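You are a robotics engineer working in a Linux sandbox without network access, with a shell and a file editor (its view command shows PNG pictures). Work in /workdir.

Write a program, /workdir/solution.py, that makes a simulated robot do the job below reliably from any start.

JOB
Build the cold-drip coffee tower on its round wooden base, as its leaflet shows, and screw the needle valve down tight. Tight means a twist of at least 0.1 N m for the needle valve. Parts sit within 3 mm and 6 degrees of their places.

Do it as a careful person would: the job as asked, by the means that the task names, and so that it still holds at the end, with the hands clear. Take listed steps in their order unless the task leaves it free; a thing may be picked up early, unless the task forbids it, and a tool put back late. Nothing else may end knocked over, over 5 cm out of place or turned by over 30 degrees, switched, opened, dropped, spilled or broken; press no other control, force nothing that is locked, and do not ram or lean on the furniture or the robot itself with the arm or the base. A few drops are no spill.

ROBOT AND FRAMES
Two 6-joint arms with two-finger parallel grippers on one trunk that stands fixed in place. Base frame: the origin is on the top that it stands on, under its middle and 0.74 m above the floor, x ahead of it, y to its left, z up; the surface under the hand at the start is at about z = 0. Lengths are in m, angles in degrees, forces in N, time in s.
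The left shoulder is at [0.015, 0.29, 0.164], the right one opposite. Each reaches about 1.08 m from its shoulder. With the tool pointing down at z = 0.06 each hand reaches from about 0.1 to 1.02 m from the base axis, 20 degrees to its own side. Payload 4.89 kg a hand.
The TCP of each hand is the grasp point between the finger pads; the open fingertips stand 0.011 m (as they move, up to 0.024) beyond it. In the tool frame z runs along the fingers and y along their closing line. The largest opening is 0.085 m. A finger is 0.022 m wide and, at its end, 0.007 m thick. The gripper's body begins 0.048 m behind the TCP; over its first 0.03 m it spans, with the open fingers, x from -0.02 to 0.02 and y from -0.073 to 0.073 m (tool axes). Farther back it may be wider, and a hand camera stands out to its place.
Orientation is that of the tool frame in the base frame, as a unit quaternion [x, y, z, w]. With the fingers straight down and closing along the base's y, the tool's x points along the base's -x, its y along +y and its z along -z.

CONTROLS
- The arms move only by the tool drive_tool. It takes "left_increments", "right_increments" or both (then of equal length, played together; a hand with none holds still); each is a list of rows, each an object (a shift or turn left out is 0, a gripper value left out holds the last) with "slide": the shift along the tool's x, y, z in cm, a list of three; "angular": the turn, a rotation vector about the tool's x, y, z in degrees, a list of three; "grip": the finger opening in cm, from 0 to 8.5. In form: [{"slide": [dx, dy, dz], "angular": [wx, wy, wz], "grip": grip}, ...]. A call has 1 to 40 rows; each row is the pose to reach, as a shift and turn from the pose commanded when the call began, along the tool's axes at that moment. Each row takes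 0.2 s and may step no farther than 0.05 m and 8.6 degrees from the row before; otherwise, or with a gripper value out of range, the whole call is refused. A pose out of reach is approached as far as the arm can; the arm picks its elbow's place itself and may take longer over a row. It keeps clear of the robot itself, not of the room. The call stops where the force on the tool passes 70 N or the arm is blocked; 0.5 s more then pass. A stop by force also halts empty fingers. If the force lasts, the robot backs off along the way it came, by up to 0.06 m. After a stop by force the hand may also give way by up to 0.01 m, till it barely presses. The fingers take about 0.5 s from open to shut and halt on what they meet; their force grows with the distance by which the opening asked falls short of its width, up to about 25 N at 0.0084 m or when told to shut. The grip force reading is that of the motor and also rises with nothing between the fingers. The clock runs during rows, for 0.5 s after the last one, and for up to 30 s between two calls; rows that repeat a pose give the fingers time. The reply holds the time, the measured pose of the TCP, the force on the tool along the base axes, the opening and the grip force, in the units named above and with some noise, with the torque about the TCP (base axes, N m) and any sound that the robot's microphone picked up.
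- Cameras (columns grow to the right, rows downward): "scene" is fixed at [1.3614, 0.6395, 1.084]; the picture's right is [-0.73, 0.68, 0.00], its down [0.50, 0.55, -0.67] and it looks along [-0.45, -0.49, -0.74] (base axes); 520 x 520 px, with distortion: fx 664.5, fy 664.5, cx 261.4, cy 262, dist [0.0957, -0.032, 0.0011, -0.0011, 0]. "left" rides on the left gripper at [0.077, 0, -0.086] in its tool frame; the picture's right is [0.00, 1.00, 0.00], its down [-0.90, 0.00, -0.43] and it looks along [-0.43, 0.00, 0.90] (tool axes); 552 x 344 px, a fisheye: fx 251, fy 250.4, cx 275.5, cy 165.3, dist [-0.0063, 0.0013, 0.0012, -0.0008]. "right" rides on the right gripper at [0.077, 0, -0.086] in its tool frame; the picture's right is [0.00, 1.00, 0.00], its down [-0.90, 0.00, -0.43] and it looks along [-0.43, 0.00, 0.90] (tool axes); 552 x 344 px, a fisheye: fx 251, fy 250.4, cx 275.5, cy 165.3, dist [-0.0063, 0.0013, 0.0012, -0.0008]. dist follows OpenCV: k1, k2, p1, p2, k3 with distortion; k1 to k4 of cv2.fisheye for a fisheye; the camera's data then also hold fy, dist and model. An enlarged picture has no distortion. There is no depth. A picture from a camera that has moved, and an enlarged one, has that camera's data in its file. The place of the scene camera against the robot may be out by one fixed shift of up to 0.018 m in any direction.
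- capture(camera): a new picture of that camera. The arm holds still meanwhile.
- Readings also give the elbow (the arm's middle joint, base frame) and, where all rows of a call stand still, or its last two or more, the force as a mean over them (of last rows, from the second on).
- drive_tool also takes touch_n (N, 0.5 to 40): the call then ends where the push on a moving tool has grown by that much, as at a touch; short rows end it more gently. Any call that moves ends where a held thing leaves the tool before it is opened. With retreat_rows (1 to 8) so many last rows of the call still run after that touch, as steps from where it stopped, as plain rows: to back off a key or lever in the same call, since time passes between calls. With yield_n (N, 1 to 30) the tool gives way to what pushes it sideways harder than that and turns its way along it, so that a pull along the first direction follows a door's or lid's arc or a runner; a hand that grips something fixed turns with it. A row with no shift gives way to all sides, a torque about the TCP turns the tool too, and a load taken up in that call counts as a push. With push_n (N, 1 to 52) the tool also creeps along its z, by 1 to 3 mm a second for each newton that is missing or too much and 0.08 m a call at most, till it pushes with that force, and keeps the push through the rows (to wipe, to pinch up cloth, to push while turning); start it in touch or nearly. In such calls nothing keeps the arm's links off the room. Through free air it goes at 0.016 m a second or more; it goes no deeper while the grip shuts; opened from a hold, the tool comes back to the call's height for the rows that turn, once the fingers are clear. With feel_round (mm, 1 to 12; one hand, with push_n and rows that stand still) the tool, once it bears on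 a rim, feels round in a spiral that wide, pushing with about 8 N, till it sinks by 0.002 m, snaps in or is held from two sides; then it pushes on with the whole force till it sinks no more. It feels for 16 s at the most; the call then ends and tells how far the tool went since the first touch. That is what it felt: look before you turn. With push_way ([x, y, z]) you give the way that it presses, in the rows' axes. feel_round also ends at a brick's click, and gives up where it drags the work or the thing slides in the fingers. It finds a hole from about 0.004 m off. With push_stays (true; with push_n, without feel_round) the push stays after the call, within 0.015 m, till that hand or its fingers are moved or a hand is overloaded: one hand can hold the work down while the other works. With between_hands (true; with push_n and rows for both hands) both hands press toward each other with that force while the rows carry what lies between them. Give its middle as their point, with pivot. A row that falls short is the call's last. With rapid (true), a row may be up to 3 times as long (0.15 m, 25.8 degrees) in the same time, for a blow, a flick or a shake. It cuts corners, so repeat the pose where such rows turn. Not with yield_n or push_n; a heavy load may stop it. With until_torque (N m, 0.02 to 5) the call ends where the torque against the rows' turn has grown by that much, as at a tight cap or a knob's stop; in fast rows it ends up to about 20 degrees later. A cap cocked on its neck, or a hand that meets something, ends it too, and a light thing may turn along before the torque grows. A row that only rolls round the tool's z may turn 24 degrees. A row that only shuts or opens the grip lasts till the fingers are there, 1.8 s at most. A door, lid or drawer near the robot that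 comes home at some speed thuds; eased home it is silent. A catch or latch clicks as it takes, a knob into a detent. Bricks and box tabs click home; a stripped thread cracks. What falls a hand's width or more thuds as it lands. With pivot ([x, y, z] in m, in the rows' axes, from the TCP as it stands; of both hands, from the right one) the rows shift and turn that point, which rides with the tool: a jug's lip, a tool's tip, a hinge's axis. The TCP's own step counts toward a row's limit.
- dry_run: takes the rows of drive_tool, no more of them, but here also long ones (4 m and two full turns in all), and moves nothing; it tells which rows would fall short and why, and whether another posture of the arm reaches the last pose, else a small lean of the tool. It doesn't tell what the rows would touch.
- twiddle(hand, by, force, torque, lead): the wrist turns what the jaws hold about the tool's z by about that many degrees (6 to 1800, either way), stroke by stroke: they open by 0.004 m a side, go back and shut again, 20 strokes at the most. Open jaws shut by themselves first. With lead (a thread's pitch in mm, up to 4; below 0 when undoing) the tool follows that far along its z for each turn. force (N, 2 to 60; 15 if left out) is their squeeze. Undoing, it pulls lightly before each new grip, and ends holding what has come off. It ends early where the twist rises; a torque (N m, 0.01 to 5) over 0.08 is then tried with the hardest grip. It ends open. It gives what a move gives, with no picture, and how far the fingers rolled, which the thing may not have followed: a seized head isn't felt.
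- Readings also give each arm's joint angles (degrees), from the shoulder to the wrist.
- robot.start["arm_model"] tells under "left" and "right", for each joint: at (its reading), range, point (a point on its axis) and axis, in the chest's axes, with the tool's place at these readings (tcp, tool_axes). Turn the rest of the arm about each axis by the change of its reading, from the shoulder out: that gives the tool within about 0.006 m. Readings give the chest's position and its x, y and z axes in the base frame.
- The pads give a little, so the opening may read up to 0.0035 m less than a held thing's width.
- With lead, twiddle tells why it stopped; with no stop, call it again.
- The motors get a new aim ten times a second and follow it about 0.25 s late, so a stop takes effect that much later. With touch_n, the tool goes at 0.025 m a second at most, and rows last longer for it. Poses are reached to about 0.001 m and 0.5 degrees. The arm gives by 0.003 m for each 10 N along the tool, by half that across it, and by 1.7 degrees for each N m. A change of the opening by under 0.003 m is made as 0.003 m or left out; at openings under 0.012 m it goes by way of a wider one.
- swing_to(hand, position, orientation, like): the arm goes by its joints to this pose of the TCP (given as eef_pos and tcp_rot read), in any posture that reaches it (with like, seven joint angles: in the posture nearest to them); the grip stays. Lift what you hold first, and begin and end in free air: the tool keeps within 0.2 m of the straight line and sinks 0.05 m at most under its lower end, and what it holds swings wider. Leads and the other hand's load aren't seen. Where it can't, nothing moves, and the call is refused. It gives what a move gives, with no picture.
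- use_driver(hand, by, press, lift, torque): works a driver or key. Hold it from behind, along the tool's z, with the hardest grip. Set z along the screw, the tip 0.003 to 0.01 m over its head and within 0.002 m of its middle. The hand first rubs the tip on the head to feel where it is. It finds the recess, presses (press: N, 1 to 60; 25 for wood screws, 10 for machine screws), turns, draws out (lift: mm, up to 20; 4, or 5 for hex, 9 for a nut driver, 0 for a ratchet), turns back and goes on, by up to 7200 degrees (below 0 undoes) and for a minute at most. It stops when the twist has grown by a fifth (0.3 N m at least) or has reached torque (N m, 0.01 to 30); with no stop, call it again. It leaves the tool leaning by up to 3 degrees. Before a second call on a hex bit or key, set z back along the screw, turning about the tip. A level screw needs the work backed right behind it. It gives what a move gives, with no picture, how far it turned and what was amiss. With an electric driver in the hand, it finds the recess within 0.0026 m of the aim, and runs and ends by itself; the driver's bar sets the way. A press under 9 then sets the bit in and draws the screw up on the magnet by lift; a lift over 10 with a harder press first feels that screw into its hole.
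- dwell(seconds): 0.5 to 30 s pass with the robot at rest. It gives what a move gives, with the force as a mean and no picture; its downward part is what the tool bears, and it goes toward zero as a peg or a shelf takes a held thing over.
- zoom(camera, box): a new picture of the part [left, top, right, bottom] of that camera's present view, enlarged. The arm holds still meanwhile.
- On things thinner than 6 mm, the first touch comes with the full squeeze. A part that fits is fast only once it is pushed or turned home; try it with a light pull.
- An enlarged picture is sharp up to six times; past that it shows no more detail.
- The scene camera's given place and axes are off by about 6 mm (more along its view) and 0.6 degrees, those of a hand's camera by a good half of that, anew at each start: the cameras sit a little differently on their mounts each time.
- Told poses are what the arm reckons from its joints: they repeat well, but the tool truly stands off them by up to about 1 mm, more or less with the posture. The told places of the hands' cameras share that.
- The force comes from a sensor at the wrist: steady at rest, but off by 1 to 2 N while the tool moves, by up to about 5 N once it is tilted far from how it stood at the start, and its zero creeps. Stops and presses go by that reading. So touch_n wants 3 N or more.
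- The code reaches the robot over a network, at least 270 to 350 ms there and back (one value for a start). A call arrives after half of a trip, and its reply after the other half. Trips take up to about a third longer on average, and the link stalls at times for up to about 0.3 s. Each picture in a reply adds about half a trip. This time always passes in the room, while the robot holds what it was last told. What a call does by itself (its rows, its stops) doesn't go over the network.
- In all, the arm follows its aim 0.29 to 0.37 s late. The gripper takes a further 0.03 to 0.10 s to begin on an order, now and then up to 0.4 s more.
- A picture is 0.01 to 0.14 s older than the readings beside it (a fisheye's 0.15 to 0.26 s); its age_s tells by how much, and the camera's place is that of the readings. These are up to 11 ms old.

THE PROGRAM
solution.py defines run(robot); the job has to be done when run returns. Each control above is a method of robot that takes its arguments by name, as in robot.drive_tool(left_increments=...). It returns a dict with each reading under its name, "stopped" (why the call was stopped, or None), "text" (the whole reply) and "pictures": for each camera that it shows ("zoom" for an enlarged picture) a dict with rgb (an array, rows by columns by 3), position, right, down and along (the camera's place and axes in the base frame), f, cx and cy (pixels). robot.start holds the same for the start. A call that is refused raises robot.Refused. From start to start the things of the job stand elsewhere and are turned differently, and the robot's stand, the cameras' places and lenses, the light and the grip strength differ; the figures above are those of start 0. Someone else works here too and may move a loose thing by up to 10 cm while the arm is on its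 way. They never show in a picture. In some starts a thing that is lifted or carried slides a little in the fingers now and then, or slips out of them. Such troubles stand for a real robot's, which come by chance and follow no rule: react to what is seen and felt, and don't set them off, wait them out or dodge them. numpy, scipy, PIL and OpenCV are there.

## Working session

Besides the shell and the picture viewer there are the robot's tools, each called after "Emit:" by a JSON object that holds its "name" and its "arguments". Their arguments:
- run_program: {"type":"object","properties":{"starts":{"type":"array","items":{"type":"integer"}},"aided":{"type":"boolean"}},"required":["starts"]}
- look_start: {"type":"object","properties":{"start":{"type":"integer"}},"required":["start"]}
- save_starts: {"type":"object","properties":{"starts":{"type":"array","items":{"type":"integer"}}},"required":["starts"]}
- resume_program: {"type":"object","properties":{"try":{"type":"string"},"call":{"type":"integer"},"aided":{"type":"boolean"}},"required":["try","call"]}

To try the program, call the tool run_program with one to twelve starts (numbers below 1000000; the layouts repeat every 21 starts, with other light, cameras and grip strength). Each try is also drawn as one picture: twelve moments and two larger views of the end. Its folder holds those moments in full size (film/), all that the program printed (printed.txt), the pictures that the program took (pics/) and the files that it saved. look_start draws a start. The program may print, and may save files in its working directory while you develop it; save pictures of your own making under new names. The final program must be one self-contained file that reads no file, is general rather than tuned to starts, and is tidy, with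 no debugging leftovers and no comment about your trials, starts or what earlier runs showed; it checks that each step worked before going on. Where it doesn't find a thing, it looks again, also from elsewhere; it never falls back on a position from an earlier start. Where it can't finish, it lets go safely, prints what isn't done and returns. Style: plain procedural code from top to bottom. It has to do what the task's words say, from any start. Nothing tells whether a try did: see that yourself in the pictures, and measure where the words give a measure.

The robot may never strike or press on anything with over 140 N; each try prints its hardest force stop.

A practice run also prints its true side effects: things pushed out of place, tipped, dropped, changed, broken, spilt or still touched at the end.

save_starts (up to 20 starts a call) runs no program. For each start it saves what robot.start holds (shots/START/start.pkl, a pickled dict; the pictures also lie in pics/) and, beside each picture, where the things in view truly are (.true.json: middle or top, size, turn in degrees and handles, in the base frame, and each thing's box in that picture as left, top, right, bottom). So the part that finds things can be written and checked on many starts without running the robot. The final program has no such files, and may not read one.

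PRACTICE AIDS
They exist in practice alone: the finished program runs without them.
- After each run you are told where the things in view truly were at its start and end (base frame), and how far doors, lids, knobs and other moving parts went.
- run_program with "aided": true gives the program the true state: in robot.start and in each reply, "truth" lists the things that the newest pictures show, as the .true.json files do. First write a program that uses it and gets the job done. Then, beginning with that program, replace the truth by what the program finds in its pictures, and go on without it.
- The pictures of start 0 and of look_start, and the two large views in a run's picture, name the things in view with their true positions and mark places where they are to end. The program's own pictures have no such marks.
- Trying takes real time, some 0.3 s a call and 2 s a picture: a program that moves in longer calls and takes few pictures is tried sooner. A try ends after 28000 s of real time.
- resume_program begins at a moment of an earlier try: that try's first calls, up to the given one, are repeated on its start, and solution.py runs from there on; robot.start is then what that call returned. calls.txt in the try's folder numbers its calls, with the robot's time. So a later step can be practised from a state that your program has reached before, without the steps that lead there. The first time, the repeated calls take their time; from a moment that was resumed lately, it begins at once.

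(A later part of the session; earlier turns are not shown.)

```bash
cd /workdir; cat src/e_move.py src/g_look.py src/i_plan.py src/j_survey.py
```

```text
# ---------------------------------------------------------------- moving

def ask(job, control, **arguments):
    """Call one of the robot's controls, keep its readings, and follow what the hands hold."""
    try:
        reply = getattr(job["robot"], control)(**arguments)
    except job["robot"].Refused as refusal:
        raise Trouble(f"the robot has refused a call: {refusal}")
    job["now"].update({k: v for k, v in reply.items() if k.startswith(("left_", "right_", "time"))})
    for hand, held in job["held"].items():
        if held is not None:
            p, axes = tcp(job, hand)
            held["foot"], held["axes"] = p + axes @ held["in_hand"][0], axes @ held["in_hand"][1]
            if job["now"][hand + "_grip_width"] < 0.6 * GRIPS[held["kind"]][0] * MM or "left the tool" in (reply["stopped"] or ""):
                held["lost"], job["held"][hand], job["aim"][hand] = True, None, (p, axes)
                raise Trouble(f"the {held['kind']} has slipped out of the fingers")
    return reply


def tcp(job, hand):
    """The measured place and axes of a hand."""
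    now = job["now"]
    return np.array(now[hand + "_eef_pos"]), Rotation.from_quat(now[hand + "_tcp_rot"]).as_matrix()


def angle_between(a, b):
    """The angle (degrees) between two orientations."""
    return np.degrees(np.arccos(np.clip((np.sum(a * b, (-2, -1)) - 1) / 2, -1, 1)))


def play(job, hand, poses, grip=None, **options):
    """Drive through TCP poses, one row each; ends early where the robot stops."""
    for first in range(0, len(poses), 40):
        p0, axes0 = job["aim"][hand]
        rows = [{"slide": (100 * (p - p0) @ axes0).tolist(),
                 "angular": Rotation.from_matrix(axes0.T @ axes).as_rotvec(degrees=True).tolist()}
                for p, axes in poses[first:first + 40]]
        if grip is not None:
            rows[0]["grip"] = float(np.clip(100 * grip, 0, 8.5))
        reply = ask(job, "drive_tool", **{hand + "_increments": rows}, **options)
        job["aim"][hand] = poses[first:first + 40][-1]
        if "out of reach" in reply["text"]:
            reply["stopped"] = reply["stopped"] or "out of reach"
        if reply["stopped"] or "push_n" in options or "yield_n" in options:
            job["aim"][hand] = tcp(job, hand)
            if reply["stopped"]:
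                break
    return reply


def straight(start, goal, step=0.03):
    """TCP poses along a straight line, the start left out."""
    (p0, axes0), (p1, axes1) = start, goal
    turn = Rotation.from_matrix(axes0.T @ axes1).as_rotvec()
    count = int(max(np.linalg.norm(p1 - p0) / step, np.degrees(np.linalg.norm(turn)) / 7) + 0.999) or 1
    return [(p0 + (p1 - p0) * t, axes0 @ Rotation.from_rotvec(turn * t).as_matrix()) for t in np.arange(1, count + 1) / count]


def slide(job, hand, p, axes=None, step=0.03, rest=0, **options):
    """Move the TCP in a straight line."""
    poses = straight(job["aim"][hand], (np.array(p, float), job["aim"][hand][1] if axes is None else axes), step)
    return play(job, hand, poses + poses[-1:] * rest, **options)


def set_grip(job, hand, opening):
    return play(job, hand, [job["aim"][hand]], grip=opening)


def travel(job, hand, p, axes, grip=None):
    """Take a hand to a pose by a way that is clear of everything known."""
    goal, job["goal"] = joints_for(hand, p, axes)[0], (hand, p, axes)
    balls = hand_balls(job, hand)
    if grip is not None:
        balls = np.vstack([balls, gripper_balls(grip)])
    route = None if np.isnan(goal).any() else find_route(job, hand, goal, balls)
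    if route is None:
        raise Trouble(f"no clear way for the {hand} hand")
    q = np.vstack([between(a, b, 0.1) for a, b in zip(route, route[1:])])
    places, turns = arm_at(hand, q)[:2]
    length = np.r_[0, np.cumsum(np.maximum(np.linalg.norm(np.diff(places, axis=0), axis=1) / 0.042,
                                           angle_between(turns[1:], turns[:-1]) / 7.4))]
    count = int(length[-1]) + 2
    pace = np.cumsum(np.r_[0.6, np.ones(count - 2), 0.4])
    picks = np.searchsorted(length, pace / pace[-1] * length[-1])[:-1]
    reply = play(job, hand, [(places[k], turns[k]) for k in picks] + [(np.array(p, float), axes)] * 2, grip=grip)
    if reply["stopped"]:
        raise Trouble(f"the {hand} arm was stopped on its way")
    job["aim"][hand] = tcp(job, hand)



def look(job, hand, target, radius):
    """An enlarged picture from a hand's camera, round a point."""
    lens, (p, axes) = job["robot"].start["pictures"][hand], tcp(job, hand)
    seen = (target - p - axes @ CAMERA_IN_TOOL) @ axes @ CAMERA_AXES
    off_axis = np.hypot(*seen[:2]) + 1e-9
    middle = lens["f"] * np.arctan2(off_axis, seen[2]) * seen[:2] / off_axis + [lens["cx"], lens["cy"]]
    size = np.array(lens["rgb"].shape[1::-1])
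    half = np.clip(lens["f"] * np.arctan(radius / np.linalg.norm(seen)), 40, [215, size[1] / 2])
    middle = np.clip(middle, half, size - half)
    reply = ask(job, "zoom", camera=hand, box=[*(middle - half).tolist(), *(middle + half).tolist()])
    picture = develop(reply["pictures"]["zoom"], hand, tcp(job, hand), job["now"][hand + "_grip_width"])
    remount(picture, job["mount"][hand])
    return picture

# ---------------------------------------------------------------- choosing grasps

LEANS, DEPTHS = (a.ravel() for a in np.meshgrid(np.arange(-120, 121, 5.0), [0, 1]))
GAPS = (0.014, 0.007)


def grasps_for(kind):
    """Tool poses in a part's own frame that pinch it, for each lean of the fingers from its axis, deep or shallow."""
    width, covered, lowest, spare = np.array(GRIPS[kind]) * MM
    axes, slant = tool_axes(0.0, LEANS), np.radians(abs(LEANS))
    aside, beyond = np.clip(LEANS / 45, -1, 1) * 0.007, np.clip(abs(LEANS) / 30 - 1.5, 0, 1) * 0.005
    height = np.maximum(covered + beyond, lowest + (0.011 - abs(aside)) * np.sin(slant) + beyond * np.cos(slant)) + DEPTHS * spare
    pinch = np.c_[0 * height, np.full(len(height), 0.0442 * (kind == "ring")), height]
    return pinch - np.einsum("nij,nj->ni", axes, np.c_[aside, 0 * aside, fingertip(width) - beyond]), axes


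def lies(thing):
    return thing["axes"][2, 2] < 0.7


def spins(thing):
    """The turns about a part's axis from which it can be held."""
    if lies(thing):
        return np.degrees(np.arctan2(thing["axes"][2, 1], thing["axes"][2, 0])) + np.array([0, 180])
    return np.arange(0, 360, 10.0)


def poses_round(thing, grasps, turns):
    """The tool poses, by grasp and turn, of grasps that are turned about the part's axis."""
    axes = thing["axes"] @ Rotation.from_euler("z", np.reshape(turns, (-1, 1)), degrees=True).as_matrix()
    return thing["foot"] + np.einsum("tij,gj->gti", axes, np.reshape(grasps[0], (-1, 3))), axes @ np.reshape(grasps[1], (-1, 1, 3, 3))


def ease(job, hand, places, axes, opening, shifts, skip=(), watched=True):
    """How comfortably a hand stands in these poses when shifted in these ways: 1 at best, and 0 or less where it cannot."""
    shape, places, axes = places.shape[:-1], places.reshape(-1, 3), axes.reshape(-1, 3, 3)
    merit, balls = np.where(axes[:, 2, 2] < -0.15, 1.0, -1.0), gripper_balls(opening)
    for shift in shifts:
        merit[np.isnan(joints_for(hand, places + shift, axes)).any(1)] = -1
    for shift in shifts:
        alive = np.flatnonzero(merit > 0)
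        if len(alive):
            q = joints_for(hand, places[alive] + shift, axes[alive])
            arm, near, table = clearances(job, hand, q, balls, skip)
            joints = np.min([q[:, 2] - 12, (q[:, 4] - 13) / 2, (167 - q[:, 4]) / 2, (174 - abs(q[:, 5])) / 0.8], 0)
            merit[alive] = np.min([merit[alive], (arm - 0.004) / 0.02, (near - 0.0007) / 0.005, (table - 0.0007) / 0.001, joints / 16], 0)
    for failed_hand, p, failed_axes in job["shunned"]:
        merit[(failed_hand == hand) & (np.linalg.norm((places - p)[:, :2], axis=1) < 0.04) & (angle_between(axes, failed_axes) < 20)] *= 0.6
    steep = np.degrees(np.arccos(axes[:, 2] @ CAMERA_IN_TOOL / np.linalg.norm(CAMERA_IN_TOOL)))
    return (merit * np.interp(steep * watched, [45, 80, 130], [1, 0.55, 0.1])).reshape(shape)


def lift_for(thing):
    """How far to lift a part straight up before it may go anywhere."""
    return 0.035 + 0.02 * (thing["foot"][2] > 0.003 and not lies(thing))


def taking_merits(job, hand, thing, pose, gap, wanted=slice(None)):
    """By grasp and turn: how well a hand can take a part that rests in this pose, or put it down so."""
    places, axes = poses_round(pose, [g[wanted] for g in grasps_for(thing["kind"])], spins(pose))
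    merits = np.full((len(LEANS), places.shape[1]), -1.0)
    merits[wanted] = ease(job, hand, places, axes, GRIPS[thing["kind"]][0] * MM + gap, np.outer([0, 1, 0.5], lift_for(pose) * UP), [thing])
    return merits * (1 - 0.15 * (gap < max(GAPS)))


def setting_merits(job, hand, thing, seat, grasps, turns):
    """By grasp and turn: how well a hand can bring a part to its seat, and from how far above to let it slide home."""
    places, axes = poses_round(seat, grasps, turns)
    shorts = np.array(SHORTS.get(seat["kind"], [0])) * MM
    merits = np.array([(1 - 15 * short) * ease(job, hand, places, axes, GRIPS[seat["kind"]][0] * MM + 0.006,
                                              np.outer([short, seat["depth"] + 0.014, (short + seat["depth"]) / 2 + 0.007], UP), [thing])
                       for short in shorts])
    return merits.max(0), shorts[merits.argmax(0)]


def seat_merits(job, thing, seat):
    """For each hand, by grasp and by the turn at which it takes the part: how well it can then set it in its seat."""
    merits = {}
    for hand in SIDE:
        table = setting_merits(job, hand, thing, seat, grasps_for(seat["kind"]), spins(seat))[0]
        merits[hand] = np.tile(table.reshape(len(LEANS), 3, -1).max(1), 3) if "holes" in seat else table.max(1, keepdims=True)
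    return merits


def plan_grasp(job, thing, after=None, pose=None):
    """The best way to take a part, given how well each grasp serves afterwards; its merit is 0 if there is none."""
    pose, best = pose or thing, {"merit": 0.0}
    worth = ((1 - 0.3 * DEPTHS) * np.interp(abs(LEANS + 4), [0, 60, 125], [1, 0.75, 0.6]))[:, None]
    for hand in SIDE:
        later = np.ones_like(worth) if after is None else after[hand]
        for gap in GAPS:
            wanted = (later * worth).max(1) * (1 - 0.15 * (gap < max(GAPS))) > best["merit"]
            if wanted.any():
                merits = np.minimum(taking_merits(job, hand, thing, pose, gap, wanted), later) * worth
                grasp, turn = np.unravel_index(merits.argmax(), merits.shape)
                if merits.max() > best["merit"]:
                    best = {"merit": merits.max(), "hand": hand, "number": grasp, "grasp": [g[grasp] for g in grasps_for(thing["kind"])],
                            "turn": spins(pose)[turn], "opening": GRIPS[thing["kind"]][0] * MM + gap}
    return best


def seats_of(base):
    """Where each part of the tower belongs, in the order of the leaflet."""
    seats = []
    holes = sorted(HOLES @ base["axes"].T, key=lambda hole: -hole[0])
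    for number, (kind, height, depth) in enumerate(STEPS):
        nth = STEPS[:number].count((kind, height, depth))
        seat = {"kind": kind, "foot": base["foot"] + [0, 0, height * MM], "axes": base["axes"], "depth": depth * MM}
        if kind in ("post", "finial"):
            seat["foot"] = seat["foot"] + holes[nth]
        if kind == "ring":
            seat["holes"] = True
        seats.append(seat)
    return seats

# ---------------------------------------------------------------- the first look round

def park(job, hand):
    """Take a hand out of the other's way."""
    if np.linalg.norm(tcp(job, hand)[0] - parking(hand)[0]) > 0.01:
        travel(job, hand, *parking(hand))


def survey(job):
    """Find the leaflets and all parts, and learn how the hands' cameras sit."""
    job["blocks"] = [{"foot": np.array([0.8, 0, 0]), "axes": np.eye(3), "block": (0.8, 2.4, 0.27)}]
    for hand in SIDE:
        slide(job, hand, tcp(job, hand)[0] * [1, 1, 0] + 0.42 * UP)
    low, high = [], []
    for hand, low_places, high_places in (("right", (-0.08, -0.2, -0.35), (-0.15, -0.45, -0.75)), ("left", (0.1, 0.3, 0.5), (0.75, 0.45, 0.15))):
        park(job, OTHER[hand])
        for y, (x, heading, lean) in zip(low_places, ((0.76, -115, -12), (0.78, 0, 3), (0.77, 150, -12))):
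            travel(job, hand, np.array([x, y, 0.37]), tool_axes(heading * SIDE[hand], lean), grip=0.085)
            low += [look(job, hand, np.array([ahead, y + aside, 0]), 0.16) for ahead in (0.75, 0.96) for aside in (-0.12, 0.12)]
        for y in high_places:
            travel(job, hand, np.array([0.55, y, 0.53]), tool_axes(0, -5))
            high.append(look(job, hand, np.array([0.55, y, 0.15]), 0.4))
    job["blocks"] = []
    marks = find_parts(low, {kind: COUNTS[kind] for kind in ("base", "ring", "funnel", "filter", "lid", "chamber")}, WORK_AREA, slack=2)
    for slack in (5, 1.5):
        calibrate(job, low, marks, slack)
    rack, things = find_rack(low, WORK_AREA)
    if rack is None:
        raise Trouble("the rack is not in sight")
    job["blocks"] = [rack]
    things += find_parts(low, {kind: count for kind, count in COUNTS.items() if kind != "finial"}, WORK_AREA, things)
    things += find_parts(low, {"finial": COUNTS["finial"]}, WORK_AREA, things, fallen=True)
    calibrate(job, low, things, 1.0)
    for picture in high:
        remount(picture, job["mount"][picture["hand"]])
    job["things"], job["leaflets"], job["fences"] = things, find_leaflets(high), find_fences(low, things)
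    job["built"] = [t for t in things if t["kind"] == "base"]
    return low


def learn_mounts(job, pictures):
    """Close looks at the base from several sides show exactly how each camera sits."""
    base = job["built"][0]
    headings, leans = (a.ravel() for a in np.meshgrid(np.arange(0, 360, 10.0), np.arange(-60, 21, 5.0)))
    axes = tool_axes(headings, leans)
    places = base["foot"] + 0.085 * UP - 0.02 * axes[:, :, 0]
    for hand in ("left", "right"):
        park(job, OTHER[hand])
        merit = ease(job, hand, places, axes, 0.085, [0 * UP, -0.02 * UP]) - 0.006 * abs(leans + 10)
        chosen = []
        while len(chosen) < 3 and merit.max() > 0:
            chosen.append(merit.argmax())
            merit[angle_between(axes, axes[chosen[-1]]) < 85] = 0
        for k in sorted(chosen, key=lambda k: joints_for(hand, places[k], axes[k])[0, 5]):
            travel(job, hand, places[k], axes[k])
            pictures = pictures + [look(job, hand, middle_of(base), 0.085)]
    for slack in (1.5, 0.5):
        calibrate(job, pictures, job["things"], slack)
    for picture in pictures[-6:]:
        note("cal", base, {**fit(picture, base, loose(2, 2, 0, 1.5), others_than(job, base)), "picture": picture})
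```

```bash
cd /workdir; cat src/k_act.py src/n_build.py
```

```text
# ---------------------------------------------------------------- watching the parts

def note(*words):
    pass


def others_than(job, thing):
    return [t for t in job["things"] + job["blocks"] if t is not thing and not t.get("lost")]


def move_to(thing, pose):
    thing["foot"], thing["axes"] = pose["foot"].copy(), pose["axes"]


def inspect(job, hand, thing, freedom, target=None, wider=()):
    """A close look at a thing, and its fit; wider searches are taken only where they agree clearly better."""
    kind, others = thing["kind"], others_than(job, thing)
    picture = look(job, hand, middle_of(thing) if target is None else target, max(RADIUS[kind], 0.4 * HEIGHT[kind]) + 0.022)
    starts = [shifted(thing, np.radians([0, 0, 0, 0, 0, spin])) for spin in (range(-8, 9, 2) if "holes" in thing else [0])]
    seen = max((fit(picture, start, freedom, others) for start in starts), key=lambda f: f["agree"])
    for factor in wider:
        rough = fit(picture, thing, freedom * factor, others)
        if rough["agree"] > seen["agree"] + 0.03:
            seen = max(seen, fit(picture, rough, freedom, others), key=lambda f: f["agree"])
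    return {**seen, "there": seen["agree"] > 0.9 * LEAST[kind] and seen["in_view"] > 0.2, "picture": picture}


def view_from_above(job, target, taken):
    """A wide picture round a point of the table, from another side than those already taken; None if there is no way."""
    headings, leans, aways = (a.ravel() for a in np.meshgrid(np.arange(0, 360, 15.0), np.arange(-50, 31, 10.0), [0.27, 0.35, 0.45]))
    axes = tool_axes(headings, leans)
    sights = axes @ [-0.2, 0, 0.98]
    places = target - aways[:, None] * sights - axes @ CAMERA_IN_TOOL
    worth = -sights[:, 2] - aways
    for picture in taken:
        worth = worth * np.minimum(np.linalg.norm(target - aways[:, None] * sights - picture["eye"], axis=1) / 0.2, 1)
    merits = np.array([ease(job, hand, places, axes, 0.085, [0 * UP, -0.04 * UP]) * worth.clip(0) for hand in SIDE])
    side, best = np.unravel_index(merits.argmax(), merits.shape)
    hand = list(SIDE)[side]
    try:
        park(job, OTHER[hand])
        travel(job, hand, places[best], axes[best], grip=0.085 if job["held"][hand] is None else None)
    except Trouble:
        return None
    return look(job, hand, target, 0.15)


def find_again(job, thing):
    """Look for a part that is not where it was: first close by, then all over the table."""
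    thing["lost"] = True
    kind, last, known = thing["kind"], middle_of(thing) * [1, 1, 0], [t for t in others_than(job, thing) if "kind" in t and not is_held(job, t)]
    low, high = sorted(fence["foot"][1] - np.sign(fence["foot"][1]) * fence["block"][1] / 2 for fence in job["fences"])
    all_over = [np.array([x, y, 0]) for y in np.arange(low + 0.1, high, 0.19) for x in (0.74, 0.94)]
    pictures = []
    for targets, area in (([last] * 2, last[:2] + [[-0.13], [0.13]]), ([last] * 2, last[:2] + [[-0.16], [0.16]]), (all_over, WORK_AREA), (all_over, WORK_AREA)):
        for target in targets:
            picture = view_from_above(job, target, [p for p in pictures if p["target"] is target])
            pictures += [{**picture, "target": target}] if picture else []
        likely = [{**thing, "foot": pose["foot"], "axes": pose["axes"]} for pose in (thing, thing.get("home"), thing.get("seat")) if pose]
        fits = [f for pose in likely for f in fit_all(pictures, pose, loose(2, 0, 0, 2 * ("holes" in thing)), known, 0.25)[:1]]
        found = sorted((f for f in fits if f["agree"] > 1.1 * LEAST[kind]), key=lambda f: -f["agree"])
        found = found or find_parts(pictures, {kind: 1}, area, known, fallen=True)
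        note("search", kind, len(pictures), found[0]["foot"] * 1000 if found else None, found[0]["axes"][:, 2] if found else None)
        if found:
            move_to(thing, found[0])
            thing["lost"] = False
            return
    raise Trouble(f"the {kind} cannot be found")


def sight(job, hand, thing):
    """Take a close look at a resting part and correct its place; tells whether it was about there, or had to be looked for."""
    freedom = loose(2, 1, 1.0 * (thing["kind"] == "needle"), 3 * lies(thing) + 1.5 * ("holes" in thing))
    seen = inspect(job, hand, thing, freedom, wider=[2.5])
    note("look", thing, seen)
    if not seen["there"]:
        find_again(job, thing)
        return False
    seen["foot"][2] = thing["foot"][2]
    moved = np.linalg.norm(seen["foot"] - thing["foot"])
    move_to(thing, seen)
    return moved < 0.006


def check_hold(job, hand):
    """See how the part sits in the fingers; tells whether it sits about as it did."""
    thing, (p, axes) = job["held"][hand], tcp(job, hand)
    freedom = np.zeros((5, 6))
    freedom[:3, :3], freedom[3:, 3:] = axes.T * np.array([[1.5], [1.0], [1.5]]) * MM, axes.T[:2] * np.radians([[0.5], [2]])
    if "holes" in thing:
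        freedom = np.vstack([freedom, loose(spin=1.5)])
    seen = inspect(job, hand, thing, freedom, wider=[2.5, 5])
    note("hold", thing, seen)
    if not seen["there"]:
        return True
    slid = np.linalg.norm(seen["foot"] - thing["foot"]) > 0.005 or angle_between(seen["axes"], thing["axes"]) > 6
    move_to(thing, seen)
    thing["in_hand"] = axes.T @ (seen["foot"] - p), axes.T @ seen["axes"]
    return not slid


def measure_seat(job, hand, seat):
    """Look at what a part is to stand on, and correct its seat by that."""
    for support in seat["on"]:
        target = support["foot"] + HEIGHT[support["kind"]] * UP * (0.9 if support["kind"] == "post" else 0.7)
        seen = inspect(job, hand, support, loose(2, 1, 0, 1.5 * ("holes" in support)), target)
        note("seat", support, seen)
        if seen["there"]:
            move_to(support, {**seen, "foot": support["foot"] + (seen["foot"] - support["foot"]) * [0.7, 0.7, 0]})
        elif len(job["built"]) == 1 and seen["in_view"] > 0.2:
            support["lost"] = True
            raise Trouble("the base is not where it was")
    if len(seat["on"]) == 3:
        feet = np.array([post["foot"] for post in seat["on"]])
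        spokes = (feet - feet.mean(0)) @ [1, 1j, 0]
        seat["foot"][:2], seat["axes"] = feet.mean(0)[:2], turned(np.angle((spokes**3).sum(), deg=True) / 3)
    elif seat["on"]:
        support = seat["on"][0]
        holes = support["foot"] + (HOLES if seat["kind"] in ("post", "finial") else np.zeros((1, 3))) @ support["axes"].T
        seat["foot"][:2] = holes[np.linalg.norm((holes - seat["foot"])[:, :2], axis=1).argmin(), :2]


# ---------------------------------------------------------------- taking and setting down

NUDGES = np.array([[0, 0, 0], [0, 0, 0], [1.5, 0, 0], [-1.5, 0, 0], [0, 1.5, 0], [0, -1.5, 0]]) * MM


def grasp_of(thing):
    """The tool's pose in the frame of the part that it holds."""
    place, axes = thing["in_hand"]
    return -axes.T @ place, axes.T


def pose_on(thing, grasp, turn):
    places, axes = poses_round(thing, grasp, turn)
    return places[0, 0], axes[0, 0]


def as_seat(kind, pose):
    """A resting pose as a seat to set a part down in."""
    return {"kind": kind, "foot": pose["foot"].copy(), "axes": pose["axes"], "depth": 0.02, "on": []}


def take(job, thing, plan):
    """Pinch a part as planned and lift it."""
    hand, kind, lift = plan["hand"], thing["kind"], lift_for(thing) * UP
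    note("plan", "take", kind, {**plan, "lean": LEANS[plan["number"]], "shallow": DEPTHS[plan["number"]]})
    park(job, OTHER[hand])
    p, axes = pose_on(thing, plan["grasp"], plan["turn"])
    travel(job, hand, p + lift, axes, grip=plan["opening"])
    if not sight(job, hand, thing):
        raise Trouble(f"the {kind} has moved")
    p, axes = pose_on(thing, plan["grasp"], plan["turn"])
    slide(job, hand, p + 0.85 * lift, axes)
    if slide(job, hand, p, step=0.005, touch_n=5)["stopped"] and tcp(job, hand)[0][2] > p[2] + 0.002:
        slide(job, hand, p + lift)
        raise Trouble(f"the fingers met something over the {kind}")
    set_grip(job, hand, 0)
    if abs(job["now"][hand + "_grip_width"] - GRIPS[kind][0] * MM) > 0.004:
        set_grip(job, hand, plan["opening"])
        slide(job, hand, p + lift, step=0.012)
        raise Trouble(f"the fingers have missed the {kind}")
    p, axes = tcp(job, hand)
    thing["in_hand"] = axes.T @ (thing["foot"] - p) * [1, kind == "ring", 1], axes.T @ thing["axes"]
    if not (lies(thing) and kind == "needle"):
        thing["home"] = as_seat(kind, thing)
    job["held"][hand] = thing
    slide(job, hand, job["aim"][hand][0] + lift, step=0.012)


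def over_seat(job, hand, seat):
    """The tool pose, nearest in turn to the present one, that has the held part in its seat."""
    (places,), (axes,) = poses_round(seat, grasp_of(job["held"][hand]), np.arange(0, 360, 120 if "holes" in seat else 0.25))
    nearest = angle_between(axes, job["aim"][hand][1]).argmin()
    return places[nearest], axes[nearest]


def hover(job, hand, thing, grasp, seat, rise=0.0, grip=None):
    """Take a hand over a seat in the best turn for its grasp; tells how far over the seat it is to let go."""
    turns = np.arange(0, 360, 120) if "holes" in seat else spins(seat)
    (merits,), (shorts,) = setting_merits(job, hand, thing, seat, grasp, turns)
    (places,), (axes,) = poses_round(seat, grasp, turns)
    best = (merits * (1 - 0.0003 * angle_between(axes, job["aim"][hand][1]))).argmax()
    if merits[best] <= 0:
        raise Trouble(f"the {hand} hand cannot bring the {seat['kind']} to its place")
    park(job, OTHER[hand])
    travel(job, hand, places[best] + (seat["depth"] + 0.014 + rise) * UP, axes[best], grip)
    return shorts[best]


def bring_home(job, hand, seat):
    """Lower a held part into its seat till it is home."""
    thing, depth = job["held"][hand], seat["depth"]
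    thing["seat"] = seat
    for nudge in NUDGES:
        short = hover(job, hand, thing, grasp_of(thing), seat)
        if not check_hold(job, hand):
            continue
        measure_seat(job, hand, seat)
        p, axes = over_seat(job, hand, seat)
        slide(job, hand, p + nudge + (depth + 0.008) * UP, axes)
        slide(job, hand, p + nudge + (depth + 0.003) * UP, rest=1)
        for _ in range(3):
            slide(job, hand, p + nudge + (short or -0.003) * UP, step=0.0015, touch_n=4)
            left = tcp(job, hand)[0][2] - p[2] - short
            if left < 0.002:
                break
        note("short", (tcp(job, hand)[0] - p) * 1000, short)
        if left < 0.003:
            return
        slide(job, hand, p + nudge + (depth + 0.014) * UP, step=0.008)
    raise Trouble(f"the {seat['kind']} does not go home")


def let_go(job, hand, seat):
    """Open the fingers, draw the hand off, and see that the part stays in its seat."""
    thing, job["held"][hand] = job["held"][hand], None
    top = job["aim"][hand][0] + (seat["foot"][2] - thing["foot"][2] + max(seat["depth"] + 0.014, 0.03)) * UP
    set_grip(job, hand, job["now"][hand + "_grip_width"] + 0.007)
    move_to(thing, {**seat, "axes": thing["axes"] if lies(seat) else turned(np.degrees(np.arctan2(*thing["axes"][1::-1, 0])))})
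    slide(job, hand, top, step=0.012)
    seen = inspect(job, hand, thing, loose(1.5, 1.5, 2, 1.5 * ("holes" in thing)), wider=[3])
    note("done", thing, seen)
    off = (seen["foot"] - seat["foot"]) @ seen["picture"]["axes"] * [1, 1, 0.45]
    if not seen["there"]:
        thing["lost"] = True
    elif np.linalg.norm(off) > 0.005 or seen["axes"][:, 2] @ seat["axes"][:, 2] < np.cos(np.radians(6)):
        move_to(thing, seen)
    else:
        return
    raise Trouble(f"the {seat['kind']} has not stayed in its place")


def set_down(job, hand, seat):
    bring_home(job, hand, seat)
    let_go(job, hand, seat)

# ---------------------------------------------------------------- the job

# What each kind of part stands on, unless that is the base, and on how many of them.
SUPPORTS = {"funnel": ("carafe", 1), "post": ("ring", 1), "ring": ("post", 3), "chamber": ("ring", 1), "filter": ("chamber", 1),
            "sieve": ("chamber", 1), "finial": ("ring", 1), "vessel": ("ring", 1), "lid": ("vessel", 1), "needle": ("lid", 1)}


def put_back(job, hand):
    """Set what a hand holds down where it came from, or else on a free spot."""
    thing = job["held"][hand]
    check_hold(job, hand)
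    for seat in [thing["home"]] + resting_seats(job, thing):
        if setting_merits(job, hand, thing, seat, grasp_of(thing), spins(seat))[0].max() > 0.02:
            return set_down(job, hand, seat)
    raise Trouble(f"there is no place to put the {thing['kind']} down")


def persist(job, action, *arguments):
    """Do something; after trouble, empty the hands, find what is lost, and try again in another way."""
    for tries_left in range(7, -1, -1):
        try:
            for hand in SIDE:
                if job["held"][hand] is not None:
                    put_back(job, hand)
            for thing in job["things"]:
                if thing.get("lost"):
                    find_again(job, thing)
            return action(job, *arguments)
        except Trouble as trouble:
            note("TROUBLE", trouble)
            job["shunned"].append(job["goal"])
            if not tries_left:
                raise


def build_step(job, number):
    """Set the part of one step of the leaflet in its seat."""
    seat = seats_of(job["built"][0])[number]
    kind, count = SUPPORTS.get(seat["kind"], ("base", 1))
    seat["on"] = [t for t in job["built"] if t["kind"] == kind][-count:] or job["built"][:1]
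    parts = loose_parts(job, seat["kind"])
    for thing in parts:
        if np.linalg.norm(thing["foot"] - seat["foot"]) < 0.004 and thing["axes"][2, 2] > 0.997:
            job["built"].append(thing)
            return
    after = seat_merits(job, None, seat)
    plan, thing = max(((plan_grasp(job, t, after), t) for t in parts), key=lambda option: option[0]["merit"])
    if plan["merit"] < GOOD:
        thing = thing if plan["merit"] > 0 else max(parts, key=lambda t: plan_grasp(job, t)["merit"])
        bring_near(job, thing, number, True)
        plan = plan_grasp(job, thing, seat_merits(job, thing, seat))
    if plan["merit"] <= 0:
        raise Trouble(f"the {seat['kind']} is out of reach")
    hand = plan["hand"]
    if seat["kind"] == "ring":
        hover(job, hand, thing, pose_on({"foot": np.zeros(3), "axes": np.eye(3)}, plan["grasp"], plan["turn"]), seat, 0.01, 0.085)
        measure_seat(job, hand, seat)
    take(job, thing, plan)
    set_down(job, hand, seat)
    job["built"].append(thing)


def stage(job):
    """Before the tower stands in the way, bring near what could not be taken later."""
    for thing in sorted(loose_parts(job), key=lambda t: t["foot"][0]):
        if thing["kind"] not in ("post", "needle"):
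            persist(job, bring_near, thing, step_of(job, thing), False)
    persist(job, bring_base_near)


def build(job):
    for number in range(len(job["built"]) - 1, len(STEPS)):
        persist(job, build_step, number)
    persist(job, screw_down)


def new_job(robot):
    job = {"robot": robot, "now": dict(robot.start), "held": {hand: None for hand in SIDE}, "mount": {hand: np.zeros(6) for hand in SIDE},
           "things": [], "blocks": [], "fences": [], "leaflets": [], "built": [], "shunned": [], "goal": None}
    job["aim"] = {hand: tcp(job, hand) for hand in SIDE}
    return job
```

```bash
cd /workdir; cat src/l_stage.py src/m_screw.py
```

```text
# ---------------------------------------------------------------- bringing parts within reach

GOOD = 0.3
WAYS = np.array([turned(angle)[:, 0] for angle in range(0, 360, 15)])
# How the needle's tip pulls a part: the tip's height, the height at which it touches, how far behind the part's axis
# it stands there, and the longest pull (mm); then how far it may slant (degrees).
HOOKS = {"lid": (8, 15, 0, 80, 24), "funnel": (2.5, 5.5, 0, 80, 24), "vessel": (19, 19, -10, 80, 12), "chamber": (6, 6, -7, 80, 12),
         "ring": (6, 19, -15, 80, 36), "sieve": (11.5, 21, 13, 30, 36), "filter": (1.5, 4, 25, 30, 36), "finial": (6, 17, 17, 20, 24),
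         "carafe": (3, 10, 43, 40, 12), "base": (13, 19, 0, 40, 12)}


def loose_parts(job, kind=None):
    return [t for t in job["things"] if kind in (None, t["kind"]) and not any(t is b for b in job["built"])]


def imagine(job, number):
    """The room as it will be when a step's turn has come, and that step's seat."""
    seats, done = seats_of(job["built"][0]), len(job["built"]) - 1
    left = loose_parts(job)
    for seat in seats[done:number]:
        if seat["kind"] != seats[number]["kind"]:
            del left[[t["kind"] for t in left].index(seat["kind"])]
    return {**job, "things": job["built"] + seats[done:number] + left}, seats[number]


def step_of(job, thing):
    """The step that a loose part is likely to serve."""
    steps = [number for number, step in enumerate(STEPS) if step[0] == thing["kind"] and number >= len(job["built"]) - 1]
    return steps[[t is thing for t in loose_parts(job, thing["kind"])].index(True)]


def spread(thing):
    """The radius that a resting part takes up on the table."""
    return max(RADIUS[thing["kind"]], lies(thing) * HEIGHT[thing["kind"]] / 2)


def room_at(job, thing, places):
    """The gap that a part would have to all else with its middle over these places of the table."""
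    gaps = [leaflet_gap(leaflet, places + 0.01 * UP) for leaflet in job["leaflets"]]
    for other in others_than(job, thing) + job["fences"]:
        if not is_held(job, other):
            gaps.append(thing_gap(other, places + 0.01 * UP) if "block" in other else
                        np.linalg.norm((places - middle_of(other))[..., :2], axis=-1) - spread(other))
    return np.min(gaps, 0) - spread(thing)


def resting_seats(job, thing, away_from=None):
    """Free poses for a part on the table or on the rack, which both hands reach; those that are near and roomy first."""
    kind, places = thing["kind"], grid_over([[0.66, -0.6], [0.93, 0.76]], 0.01).reshape(-1, 3)
    room = room_at(job, thing, places)
    if away_from is not None:
        room = np.minimum(room, np.linalg.norm((places - away_from["foot"])[:, :2], axis=1) - 0.13)
    roomy = peaks(places, np.where(room > 0.015, 0.3 + 6 * np.minimum(room, 0.06) - abs(places[:, 0] - 0.77), 0), 0.05, 24)
    others = peaks(places, np.where(room > 0.01, 2 - places[:, 0] - abs(places[:, 1] - thing["foot"][1]), 0), 0.035, 70)
    ways = [(0.0, np.eye(3))] * (kind not in ("post", "needle"))
    if lies(thing):
        ways += [(LYING[kind][0], lying_axes(kind, heading)) for heading in (180, 120, 240)]
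    poses = [(places[k] + [0, 0, height] - axes[:, 2] * [1, 1, 0] * HEIGHT[kind] / 2, axes) for k in roomy + others for height, axes in ways]
    if kind not in ("post", "needle", "ring") and away_from is None:
        rack = job["blocks"][0]
        on_rack = rack["foot"] + np.outer([0, -0.035, 0.035, -0.07, 0.07], rack["axes"][:, 1]) + RACK[2] * UP
        poses[8:8] = [(foot, np.eye(3)) for foot in on_rack[room_at({**job, "blocks": []}, thing, on_rack) > 0.008]]
    return [as_seat(kind, {"foot": foot, "axes": axes}) for foot, axes in poses]


def relocate(job, thing, number, least, present=0.0, away_from=None):
    """Put a part down where it serves its step better than at present, if it can be carried there with the least merit given."""
    if plan_grasp(job, thing)["merit"] <= least:
        return False
    world, seat = imagine(job, number)
    after = seat_merits(world, thing, seat)
    by_standing = {hand: np.maximum(after[hand], GOOD * (abs(LEANS[:, None]) <= 45)) for hand in SIDE}
    best, rests = {"merit": present + 0.03}, resting_seats(job, thing, away_from)
    for enough, rest in zip(np.linspace(0.6, -0.3, len(rests)).clip(GOOD - 0.02), rests):
        later = plan_grasp(world, thing, by_standing if lies(rest) and thing["kind"] not in ("post", "needle") else after, rest)["merit"]
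        plan = plan_grasp(job, thing, seat_merits(job, thing, rest)) if later > best["merit"] else {"merit": 0.0}
        if plan["merit"] > least and min(later, 3 * plan["merit"]) > best["merit"]:
            best = {"merit": min(later, 3 * plan["merit"]), "plan": plan, "rest": rest}
        if "plan" in best and best["merit"] > enough:
            break
    if "plan" not in best:
        return False
    note("plan", "relocate", thing["kind"], best["merit"], best["rest"]["foot"] * 1000, best["rest"]["axes"][:, 2])
    take(job, thing, best["plan"])
    set_down(job, best["plan"]["hand"], best["rest"])
    return True


def slide_field(job, thing):
    """Places round a part, and how far it would have to slide from each to where it can be taken with ease."""
    grid = middle_of(thing) * [1, 1, 0] + grid_over([[-0.2, -0.2], [0.105, 0.205]], 0.01)
    free = (room_at(job, thing, grid) > min(0.004, room_at(job, thing, grid[20, 20]) - 0.001)) & (grid[..., 0] < grid[20, 20, 0] + 0.015)
    few = np.flatnonzero((LEANS % 15 == 0) & (LEANS >= -45 - 60 * lies(thing)) & (LEANS <= 105 * lies(thing)) & (DEPTHS == 0))
    places, axes = poses_round(thing, [g[few] for g in grasps_for(thing["kind"])], spins(thing)[::1 if lies(thing) else 2])
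    places = places + (grid[free] - grid[20, 20])[:, None, None]
    axes, good = np.broadcast_to(axes, places.shape + (3,)), np.zeros(free.shape, bool)
    for hand in SIDE:
        good[free] |= ease(job, hand, places, axes, GRIPS[thing["kind"]][0] * MM + max(GAPS), [0 * UP], [thing]).max((1, 2)) > 0.5
    field = np.where(ndimage.binary_erosion(good), 0.0, 9.0)
    for _ in range(30):
        field = np.where(free, ndimage.grey_erosion(field, structure=-0.01 * np.hypot(*np.mgrid[-2:3, -2:3]), mode="constant", cval=9), 9)
    return grid, field


def useful_pulls(job, thing, grid, field):
    """The straight pulls (way, length, worth) that bring a part nearer to where it can be taken, best first."""
    start, pulls = middle_of(thing) * [1, 1, 0], []
    lengths = np.arange(0, 0.0201 if lies(thing) else HOOKS[thing["kind"]][3] * MM + 1e-4, 0.005)
    for way in WAYS:
        path = start + lengths[:, None] * way
        cells = ((path - grid[0, 0])[:, :2] / 0.01).T
        known = ndimage.map_coordinates(np.float64(field < 1), cells, order=1)
        left = ndimage.map_coordinates(field * (field < 1), cells, order=1) / np.maximum(known, 1e-9) + 9 * (known < 0.01)
        room = room_at(job, thing, path)
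        gain = np.where(np.minimum.accumulate(room) > min(0.003, room[0] - 0.0005), left[0] - left, 0)
        best = (gain - 0.3 * lengths).argmax()
        if left[0] < 1 and best > 0:
            pulls.append((way, lengths[best], gain[best] - 0.3 * lengths[best]))
    return sorted(pulls, key=lambda pull: -pull[2])[:8]


def hook_poses(thing, way, headings, slants):
    """Poses of the needle that hook a part to pull it this way, and how far over them it is clear of the part."""
    kind, point = thing["kind"], middle_of(thing) * [1, 1, 0]
    if lies(thing):
        along = abs(way @ thing["axes"][:, 2])
        tip, touch, behind = 0.002, 0.009, along * HEIGHT[kind] / 2 + np.sqrt(1 - along**2) * RADIUS[kind] + 0.007
    else:
        tip, touch, behind = np.array(HOOKS[kind][:3]) * MM
    if kind == "base":
        point = point + max(HOLES @ thing["axes"].T, key=lambda hole: hole @ way)
    axes = Rotation.from_euler("ZY", np.c_[headings, -slants], degrees=True).as_matrix()
    depths = (touch - tip) * (1 - (behind == 0) * abs(slants) / 40)
    feet = point - behind * way + touch * UP - axes[:, :, 2] * (depths / axes[:, 2, 2])[:, None]
    return feet, axes, (2 * RADIUS[kind] if lies(thing) else HEIGHT[kind]) + 0.012 - tip


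def shaft_of(foot, axes):
    """Points along the needle's axis."""
    return foot[..., None, :] + axes[..., None, :, 2] * np.linspace(0.003, 0.08, 30)[:, None]


def hook_merits(job, hand, thing, way, length, grasps):
    """By grasp of the needle: how well a hand can pull a part so, and the needle's best heading and slant for it."""
    most, needle = 12 if lies(thing) else HOOKS[thing["kind"]][4], loose_parts(job, "needle")[0]
    headings, slants = (a.ravel() for a in np.meshgrid(np.arange(0, 360, 10.0), np.arange(-most, most + 1, 12.0)))
    feet, axes, rise = hook_poses(thing, way, headings, slants)
    shaft = shaft_of(feet, axes)
    others = [t for t in others_than(job, thing) if t is not needle]
    clear = np.min([balls_gap(others, shaft + share * length * way, 0.005) for share in (0, 0.5, 1)], 0) > 0
    if lies(thing) or HOOKS[thing["kind"]][2]:
        clear &= np.min([thing_gap(thing, shaft + share * rise * UP).min(1) for share in np.linspace(0, 1, 9)], 0) > 0.004
    places = feet + np.einsum("nij,gj->gni", axes, np.reshape(grasps[0], (-1, 3)))
    shifts = [0 * UP, length * way, rise * UP, max(length, 0.03) * way + rise * UP]
    merits = ease(job, hand, places, axes @ np.reshape(grasps[1], (-1, 1, 3, 3)), 0.022, shifts, [needle]) * clear * (1 - 0.005 * abs(slants))
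    return merits.max(1), headings[merits.argmax(1)], slants[merits.argmax(1)]


def take_needle(job, thing, pulls):
    """Take the needle in the grasp that serves these pulls best; gives the hand, or None if none serves."""
    needle, grasps = loose_parts(job, "needle")[0], grasps_for("needle")
    useful = np.flatnonzero((abs(LEANS) <= 50) & (DEPTHS == 0))
    after = {hand: np.zeros((len(LEANS), 1)) for hand in SIDE}
    for hand in SIDE:
        for way, length, worth in pulls:
            merits = hook_merits(job, hand, thing, way, length, [g[useful] for g in grasps])[0]
            after[hand][useful, 0] = np.maximum(after[hand][useful, 0], merits * worth / pulls[0][2])
    plan = plan_grasp(job, needle, after)
    if plan["merit"] <= 0:
        return None
    take(job, needle, plan)
    return plan["hand"]


def pull(job, hand, thing, pulls):
    """Make the best of these pulls with the held needle; tells whether any was within reach."""
    needle = job["held"][hand]
    options = [(hook_merits(job, hand, thing, way, length, grasp_of(needle)), way, length, worth) for way, length, worth in pulls]
    (merit, heading, slant), way, length, _ = max(options, key=lambda o: min(o[0][0][0], 0.6) * o[3])
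    note("plan", "pull", thing["kind"], hand, merit, heading, slant, way[:2] * length * 1000)
    if merit[0] <= 0:
        return False

    def tool_pose():
        (foot,), (axes,), rise = hook_poses(thing, way, heading, slant)
        return foot + axes @ grasp_of(needle)[0], axes @ grasp_of(needle)[1], rise * UP

    p, axes, rise = tool_pose()
    park(job, OTHER[hand])
    travel(job, hand, p + rise + 0.03 * way, axes)
    if not (check_hold(job, hand) and sight(job, hand, thing)):
        return True
    p, axes, rise = tool_pose()
    slide(job, hand, p + rise, axes, rest=1)
    if not slide(job, hand, p, step=0.004, touch_n=4)["stopped"] or tcp(job, hand)[0][2] < p[2] + 0.002:
        gaps = [thing_gap(thing, shaft_of(needle["foot"], needle["axes"]) + k * MM * way).min() for k in range(12)]
        slack = max(np.argmax(np.array(gaps) < 0.003), 1) * MM
        slide(job, hand, job["aim"][hand][0] + (length + slack) * way, step=0.003, touch_n=6)
        thing["foot"] = thing["foot"] + max((tcp(job, hand)[0] - p) @ way - slack, 0) * way
        slide(job, hand, job["aim"][hand][0] - 0.5 * slack * way)
    slide(job, hand, job["aim"][hand][0] + rise, step=0.006)
    sight(job, hand, thing)
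    return True


def drag(job, thing, next_pulls):
    """Slide a part over the table with the needle's tip for as long as there are pulls to make; tells whether it has moved."""
    start, pulls = thing["foot"].copy(), next_pulls()
    hand = take_needle(job, thing, pulls) if pulls else None
    if hand is None:
        return False
    for _ in range(14):
        if not pulls or not pull(job, hand, thing, pulls):
            break
        pulls = next_pulls()
    set_down(job, hand, job["held"][hand]["home"])
    return np.linalg.norm(thing["foot"] - start) > 0.004


def clear_round(job, thing):
    """Move the nearest part that can be taken away from this one; tells whether there was one."""
    near = [(np.linalg.norm(t["foot"] - thing["foot"]) - spread(t), t) for t in loose_parts(job) if t is not thing and t["foot"][2] < 0.002]
    return any(relocate(job, t, step_of(job, t), 0.05, away_from=thing) for distance, t in sorted(near, key=lambda n: n[0]) if distance < 0.11)


def bring_near(job, thing, number, with_seat):
    """Carry or slide a part till it can be taken when its step has come (and, if asked, be set in its seat)."""
    for _ in range(6):
        world, seat = imagine(job, number)
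        after = seat_merits(world, thing, seat) if with_seat else None
        present = plan_grasp(world, thing, after)["merit"]
        if present >= min(GOOD - 0.05, 0.6 * max(m.max() for m in after.values()) if after else 1):
            return
        if relocate(job, thing, number, 0.15, present):
            continue
        if thing["kind"] != "needle" and thing["foot"][2] < 0.002 + lies(thing):
            grid, field = slide_field(job, thing)
            if drag(job, thing, lambda: useful_pulls(job, thing, grid, field)):
                continue
        if not (relocate(job, thing, number, 0.0, present) or present < 0.1 and clear_round(job, thing)):
            return


def bring_base_near(job):
    """Where a seat is out of reach, slide the base a little way toward the arms."""
    base, start = job["built"][0], job.setdefault("base was", job["built"][0]["foot"].copy())

    def next_pulls():
        left = 0.044 - np.linalg.norm(base["foot"] - start)
        worlds = [imagine(job, number) for number in (2, 13, 17)]
        if left < 0.006 or all(max(m.max() for m in seat_merits(world, None, seat).values()) > GOOD for world, seat in worlds):
            return []
        pulls = [(way, min(left, 0.02), -way[0]) for way in WAYS if way[0] < -0.7]
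        return sorted((p for p in pulls if room_at(job, base, base["foot"] + p[0] * p[1]) > 0.002), key=lambda p: -p[2])

    drag(job, base, next_pulls)

# ---------------------------------------------------------------- the needle valve

HOLD_OPENING, HEAD_OPENING = 0.073, 0.031
TWIST, PITCH, THREAD = 0.15, 0.0008, 3


def plan_screwing(job, vessel, needle):
    """How one hand can hold the vessel while the other makes the longest clockwise stroke on the needle's head."""
    turns, best = np.arange(360, 0, -5.0), {"worth": 0.0}
    sideways, upright = abs(abs(LEANS) - 70) <= 10, (abs(LEANS) <= 50) & (DEPTHS == 1)
    holds = [a.reshape(-1, *a.shape[2:]) for a in poses_round(vessel, [g[sideways] for g in grasps_for("vessel")], turns[::2])]
    grasps = [g[upright] for g in grasps_for("needle")]
    places, axes = poses_round(needle, grasps, turns)
    for holder, turner in OTHER.items():
        firm = ease(job, holder, *holds, HOLD_OPENING, [0 * UP, 0.025 * UP, 0.05 * UP], [vessel], watched=False)
        easy = ease(job, turner, places, axes, HEAD_OPENING, [0 * UP, 0.02 * UP], [needle], watched=False) > 0.25
        if not easy.any():
            continue
        turning = [body_of(turner, joints_for(turner, places[easy] + rise * UP, axes[easy]), gripper_balls(HEAD_OPENING)) for rise in (0, 0.02)]
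        for k in np.flatnonzero(firm > 0.15):
            free, holding = easy.copy(), body_of(holder, joints_for(holder, holds[0][k], holds[1][k]), gripper_balls(0.059))
            free[easy] = np.minimum(*(gap_between(body, holding) for body in turning)) > 2 * ARMS_APART
            lengths = np.cumprod([np.roll(free, -step, 1) for step in range(25)], 0).sum(0)
            worth = (lengths - 3) * (1 - abs(LEANS[upright, None]) / 120) * min(firm[k], 0.7)
            grasp, first = np.unravel_index(worth.argmax(), worth.shape)
            if worth.max() > best["worth"]:
                best = {"worth": worth.max(), "holder": holder, "hold": (holds[0][k], holds[1][k]), "hand": turner,
                        "grasp": [g[grasp] for g in grasps], "turns": turns[first] - 5 * np.arange(lengths[grasp, first])}
    return best


def close_on(job, hand, thing, pose, rise, opening):
    """Come down from above on a part of the tower, with the fingers open round it."""
    before = thing["foot"].copy()
    travel(job, hand, pose[0] + rise * UP, pose[1], grip=opening)
    seen = inspect(job, hand, thing, loose(1.5, 1), thing["foot"] + 0.8 * HEIGHT[thing["kind"]] * UP)
    note("top", thing, seen)
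    if seen["there"]:
        thing["foot"][:2] += 0.7 * (seen["foot"] - before)[:2]
    p = pose[0] + thing["foot"] - before
    if slide(job, hand, p, pose[1], step=0.005, touch_n=5)["stopped"] and tcp(job, hand)[0][2] > p[2] + 0.002:
        raise Trouble(f"the fingers met something over the {thing['kind']}")


def stroke(job, hand, poses, **options):
    """Pinch the needle's head, turn it through these poses with a light push, open and turn back.
    Tells how far it turned (degrees) and whether the twist stopped it."""
    play(job, hand, poses[:1], grip=0)
    if abs(job["now"][hand + "_grip_width"] - GRIPS["needle"][0] * MM) > 0.004:
        raise Trouble("the fingers have missed the needle's head")
    stopped = play(job, hand, [(p - 0.001 * UP, axes) for p, axes in poses], **options)["stopped"] or ""
    offs = angle_between(np.array([axes for _, axes in poses]), tcp(job, hand)[1])
    set_grip(job, hand, HEAD_OPENING)
    play(job, hand, poses[offs.argmin()::-1])
    note("stroke", offs[0], stopped)
    return offs[0], "torque" in stopped


def turn_till_tight(job, hand, needle, grasp, turns):
    """Make strokes, shorter and slower ones near the thread's end, till the twist stops a fresh one at once."""
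    turned_by = 0.0
    while turned_by < 6 * 360:
        sunk = {**needle, "foot": needle["foot"] - PITCH * min(turned_by / 360, THREAD) * UP}
        these = turns if turned_by + turns[0] - turns[-1] < 330 * THREAD else np.arange(turns[0], max(turns[-1], turns[0] - 30) - 1, -2.5)
        angle, stalled = stroke(job, hand, [pose_on(sunk, grasp, turn) for turn in these], until_torque=TWIST)
        turned_by += angle
        if stalled and angle < 12:
            # A stop swings the hand back a little, so the last stroke runs on till the pads slip.
            stroke(job, hand, [pose_on(sunk, grasp, turn) for turn in turns[0] - np.arange(0, 9.1, 1.5)])
            return
    raise Trouble("the needle valve does not get tight")


def screw_down(job):
    """Screw the needle valve tight while the other hand keeps the tower from turning along."""
    vessel, needle = job["built"][-3], job["built"][-1]
    plan = plan_screwing(job, vessel, needle)
    note("plan", "screw", plan, plan.get("turns"))
    if not plan["worth"]:
        raise Trouble("the hands cannot get at the needle valve together")
    holder, hand = plan["holder"], plan["hand"]
    park(job, hand)
    try:
        close_on(job, holder, vessel, plan["hold"], 0.05, HOLD_OPENING)
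        set_grip(job, holder, 0)
        close_on(job, hand, needle, pose_on(needle, plan["grasp"], plan["turns"][0]), 0.02, HEAD_OPENING)
        turn_till_tight(job, hand, needle, plan["grasp"], plan["turns"])
    finally:
        for side, opening, rise in ((hand, HEAD_OPENING, 0.02), (holder, HOLD_OPENING, 0.05)):
            if np.linalg.norm(tcp(job, side)[0] - needle["foot"] - 0.08 * UP) < 0.06:
                set_grip(job, side, opening)
                slide(job, side, job["aim"][side][0] + rise * UP, step=0.008)
            park(job, side)
```

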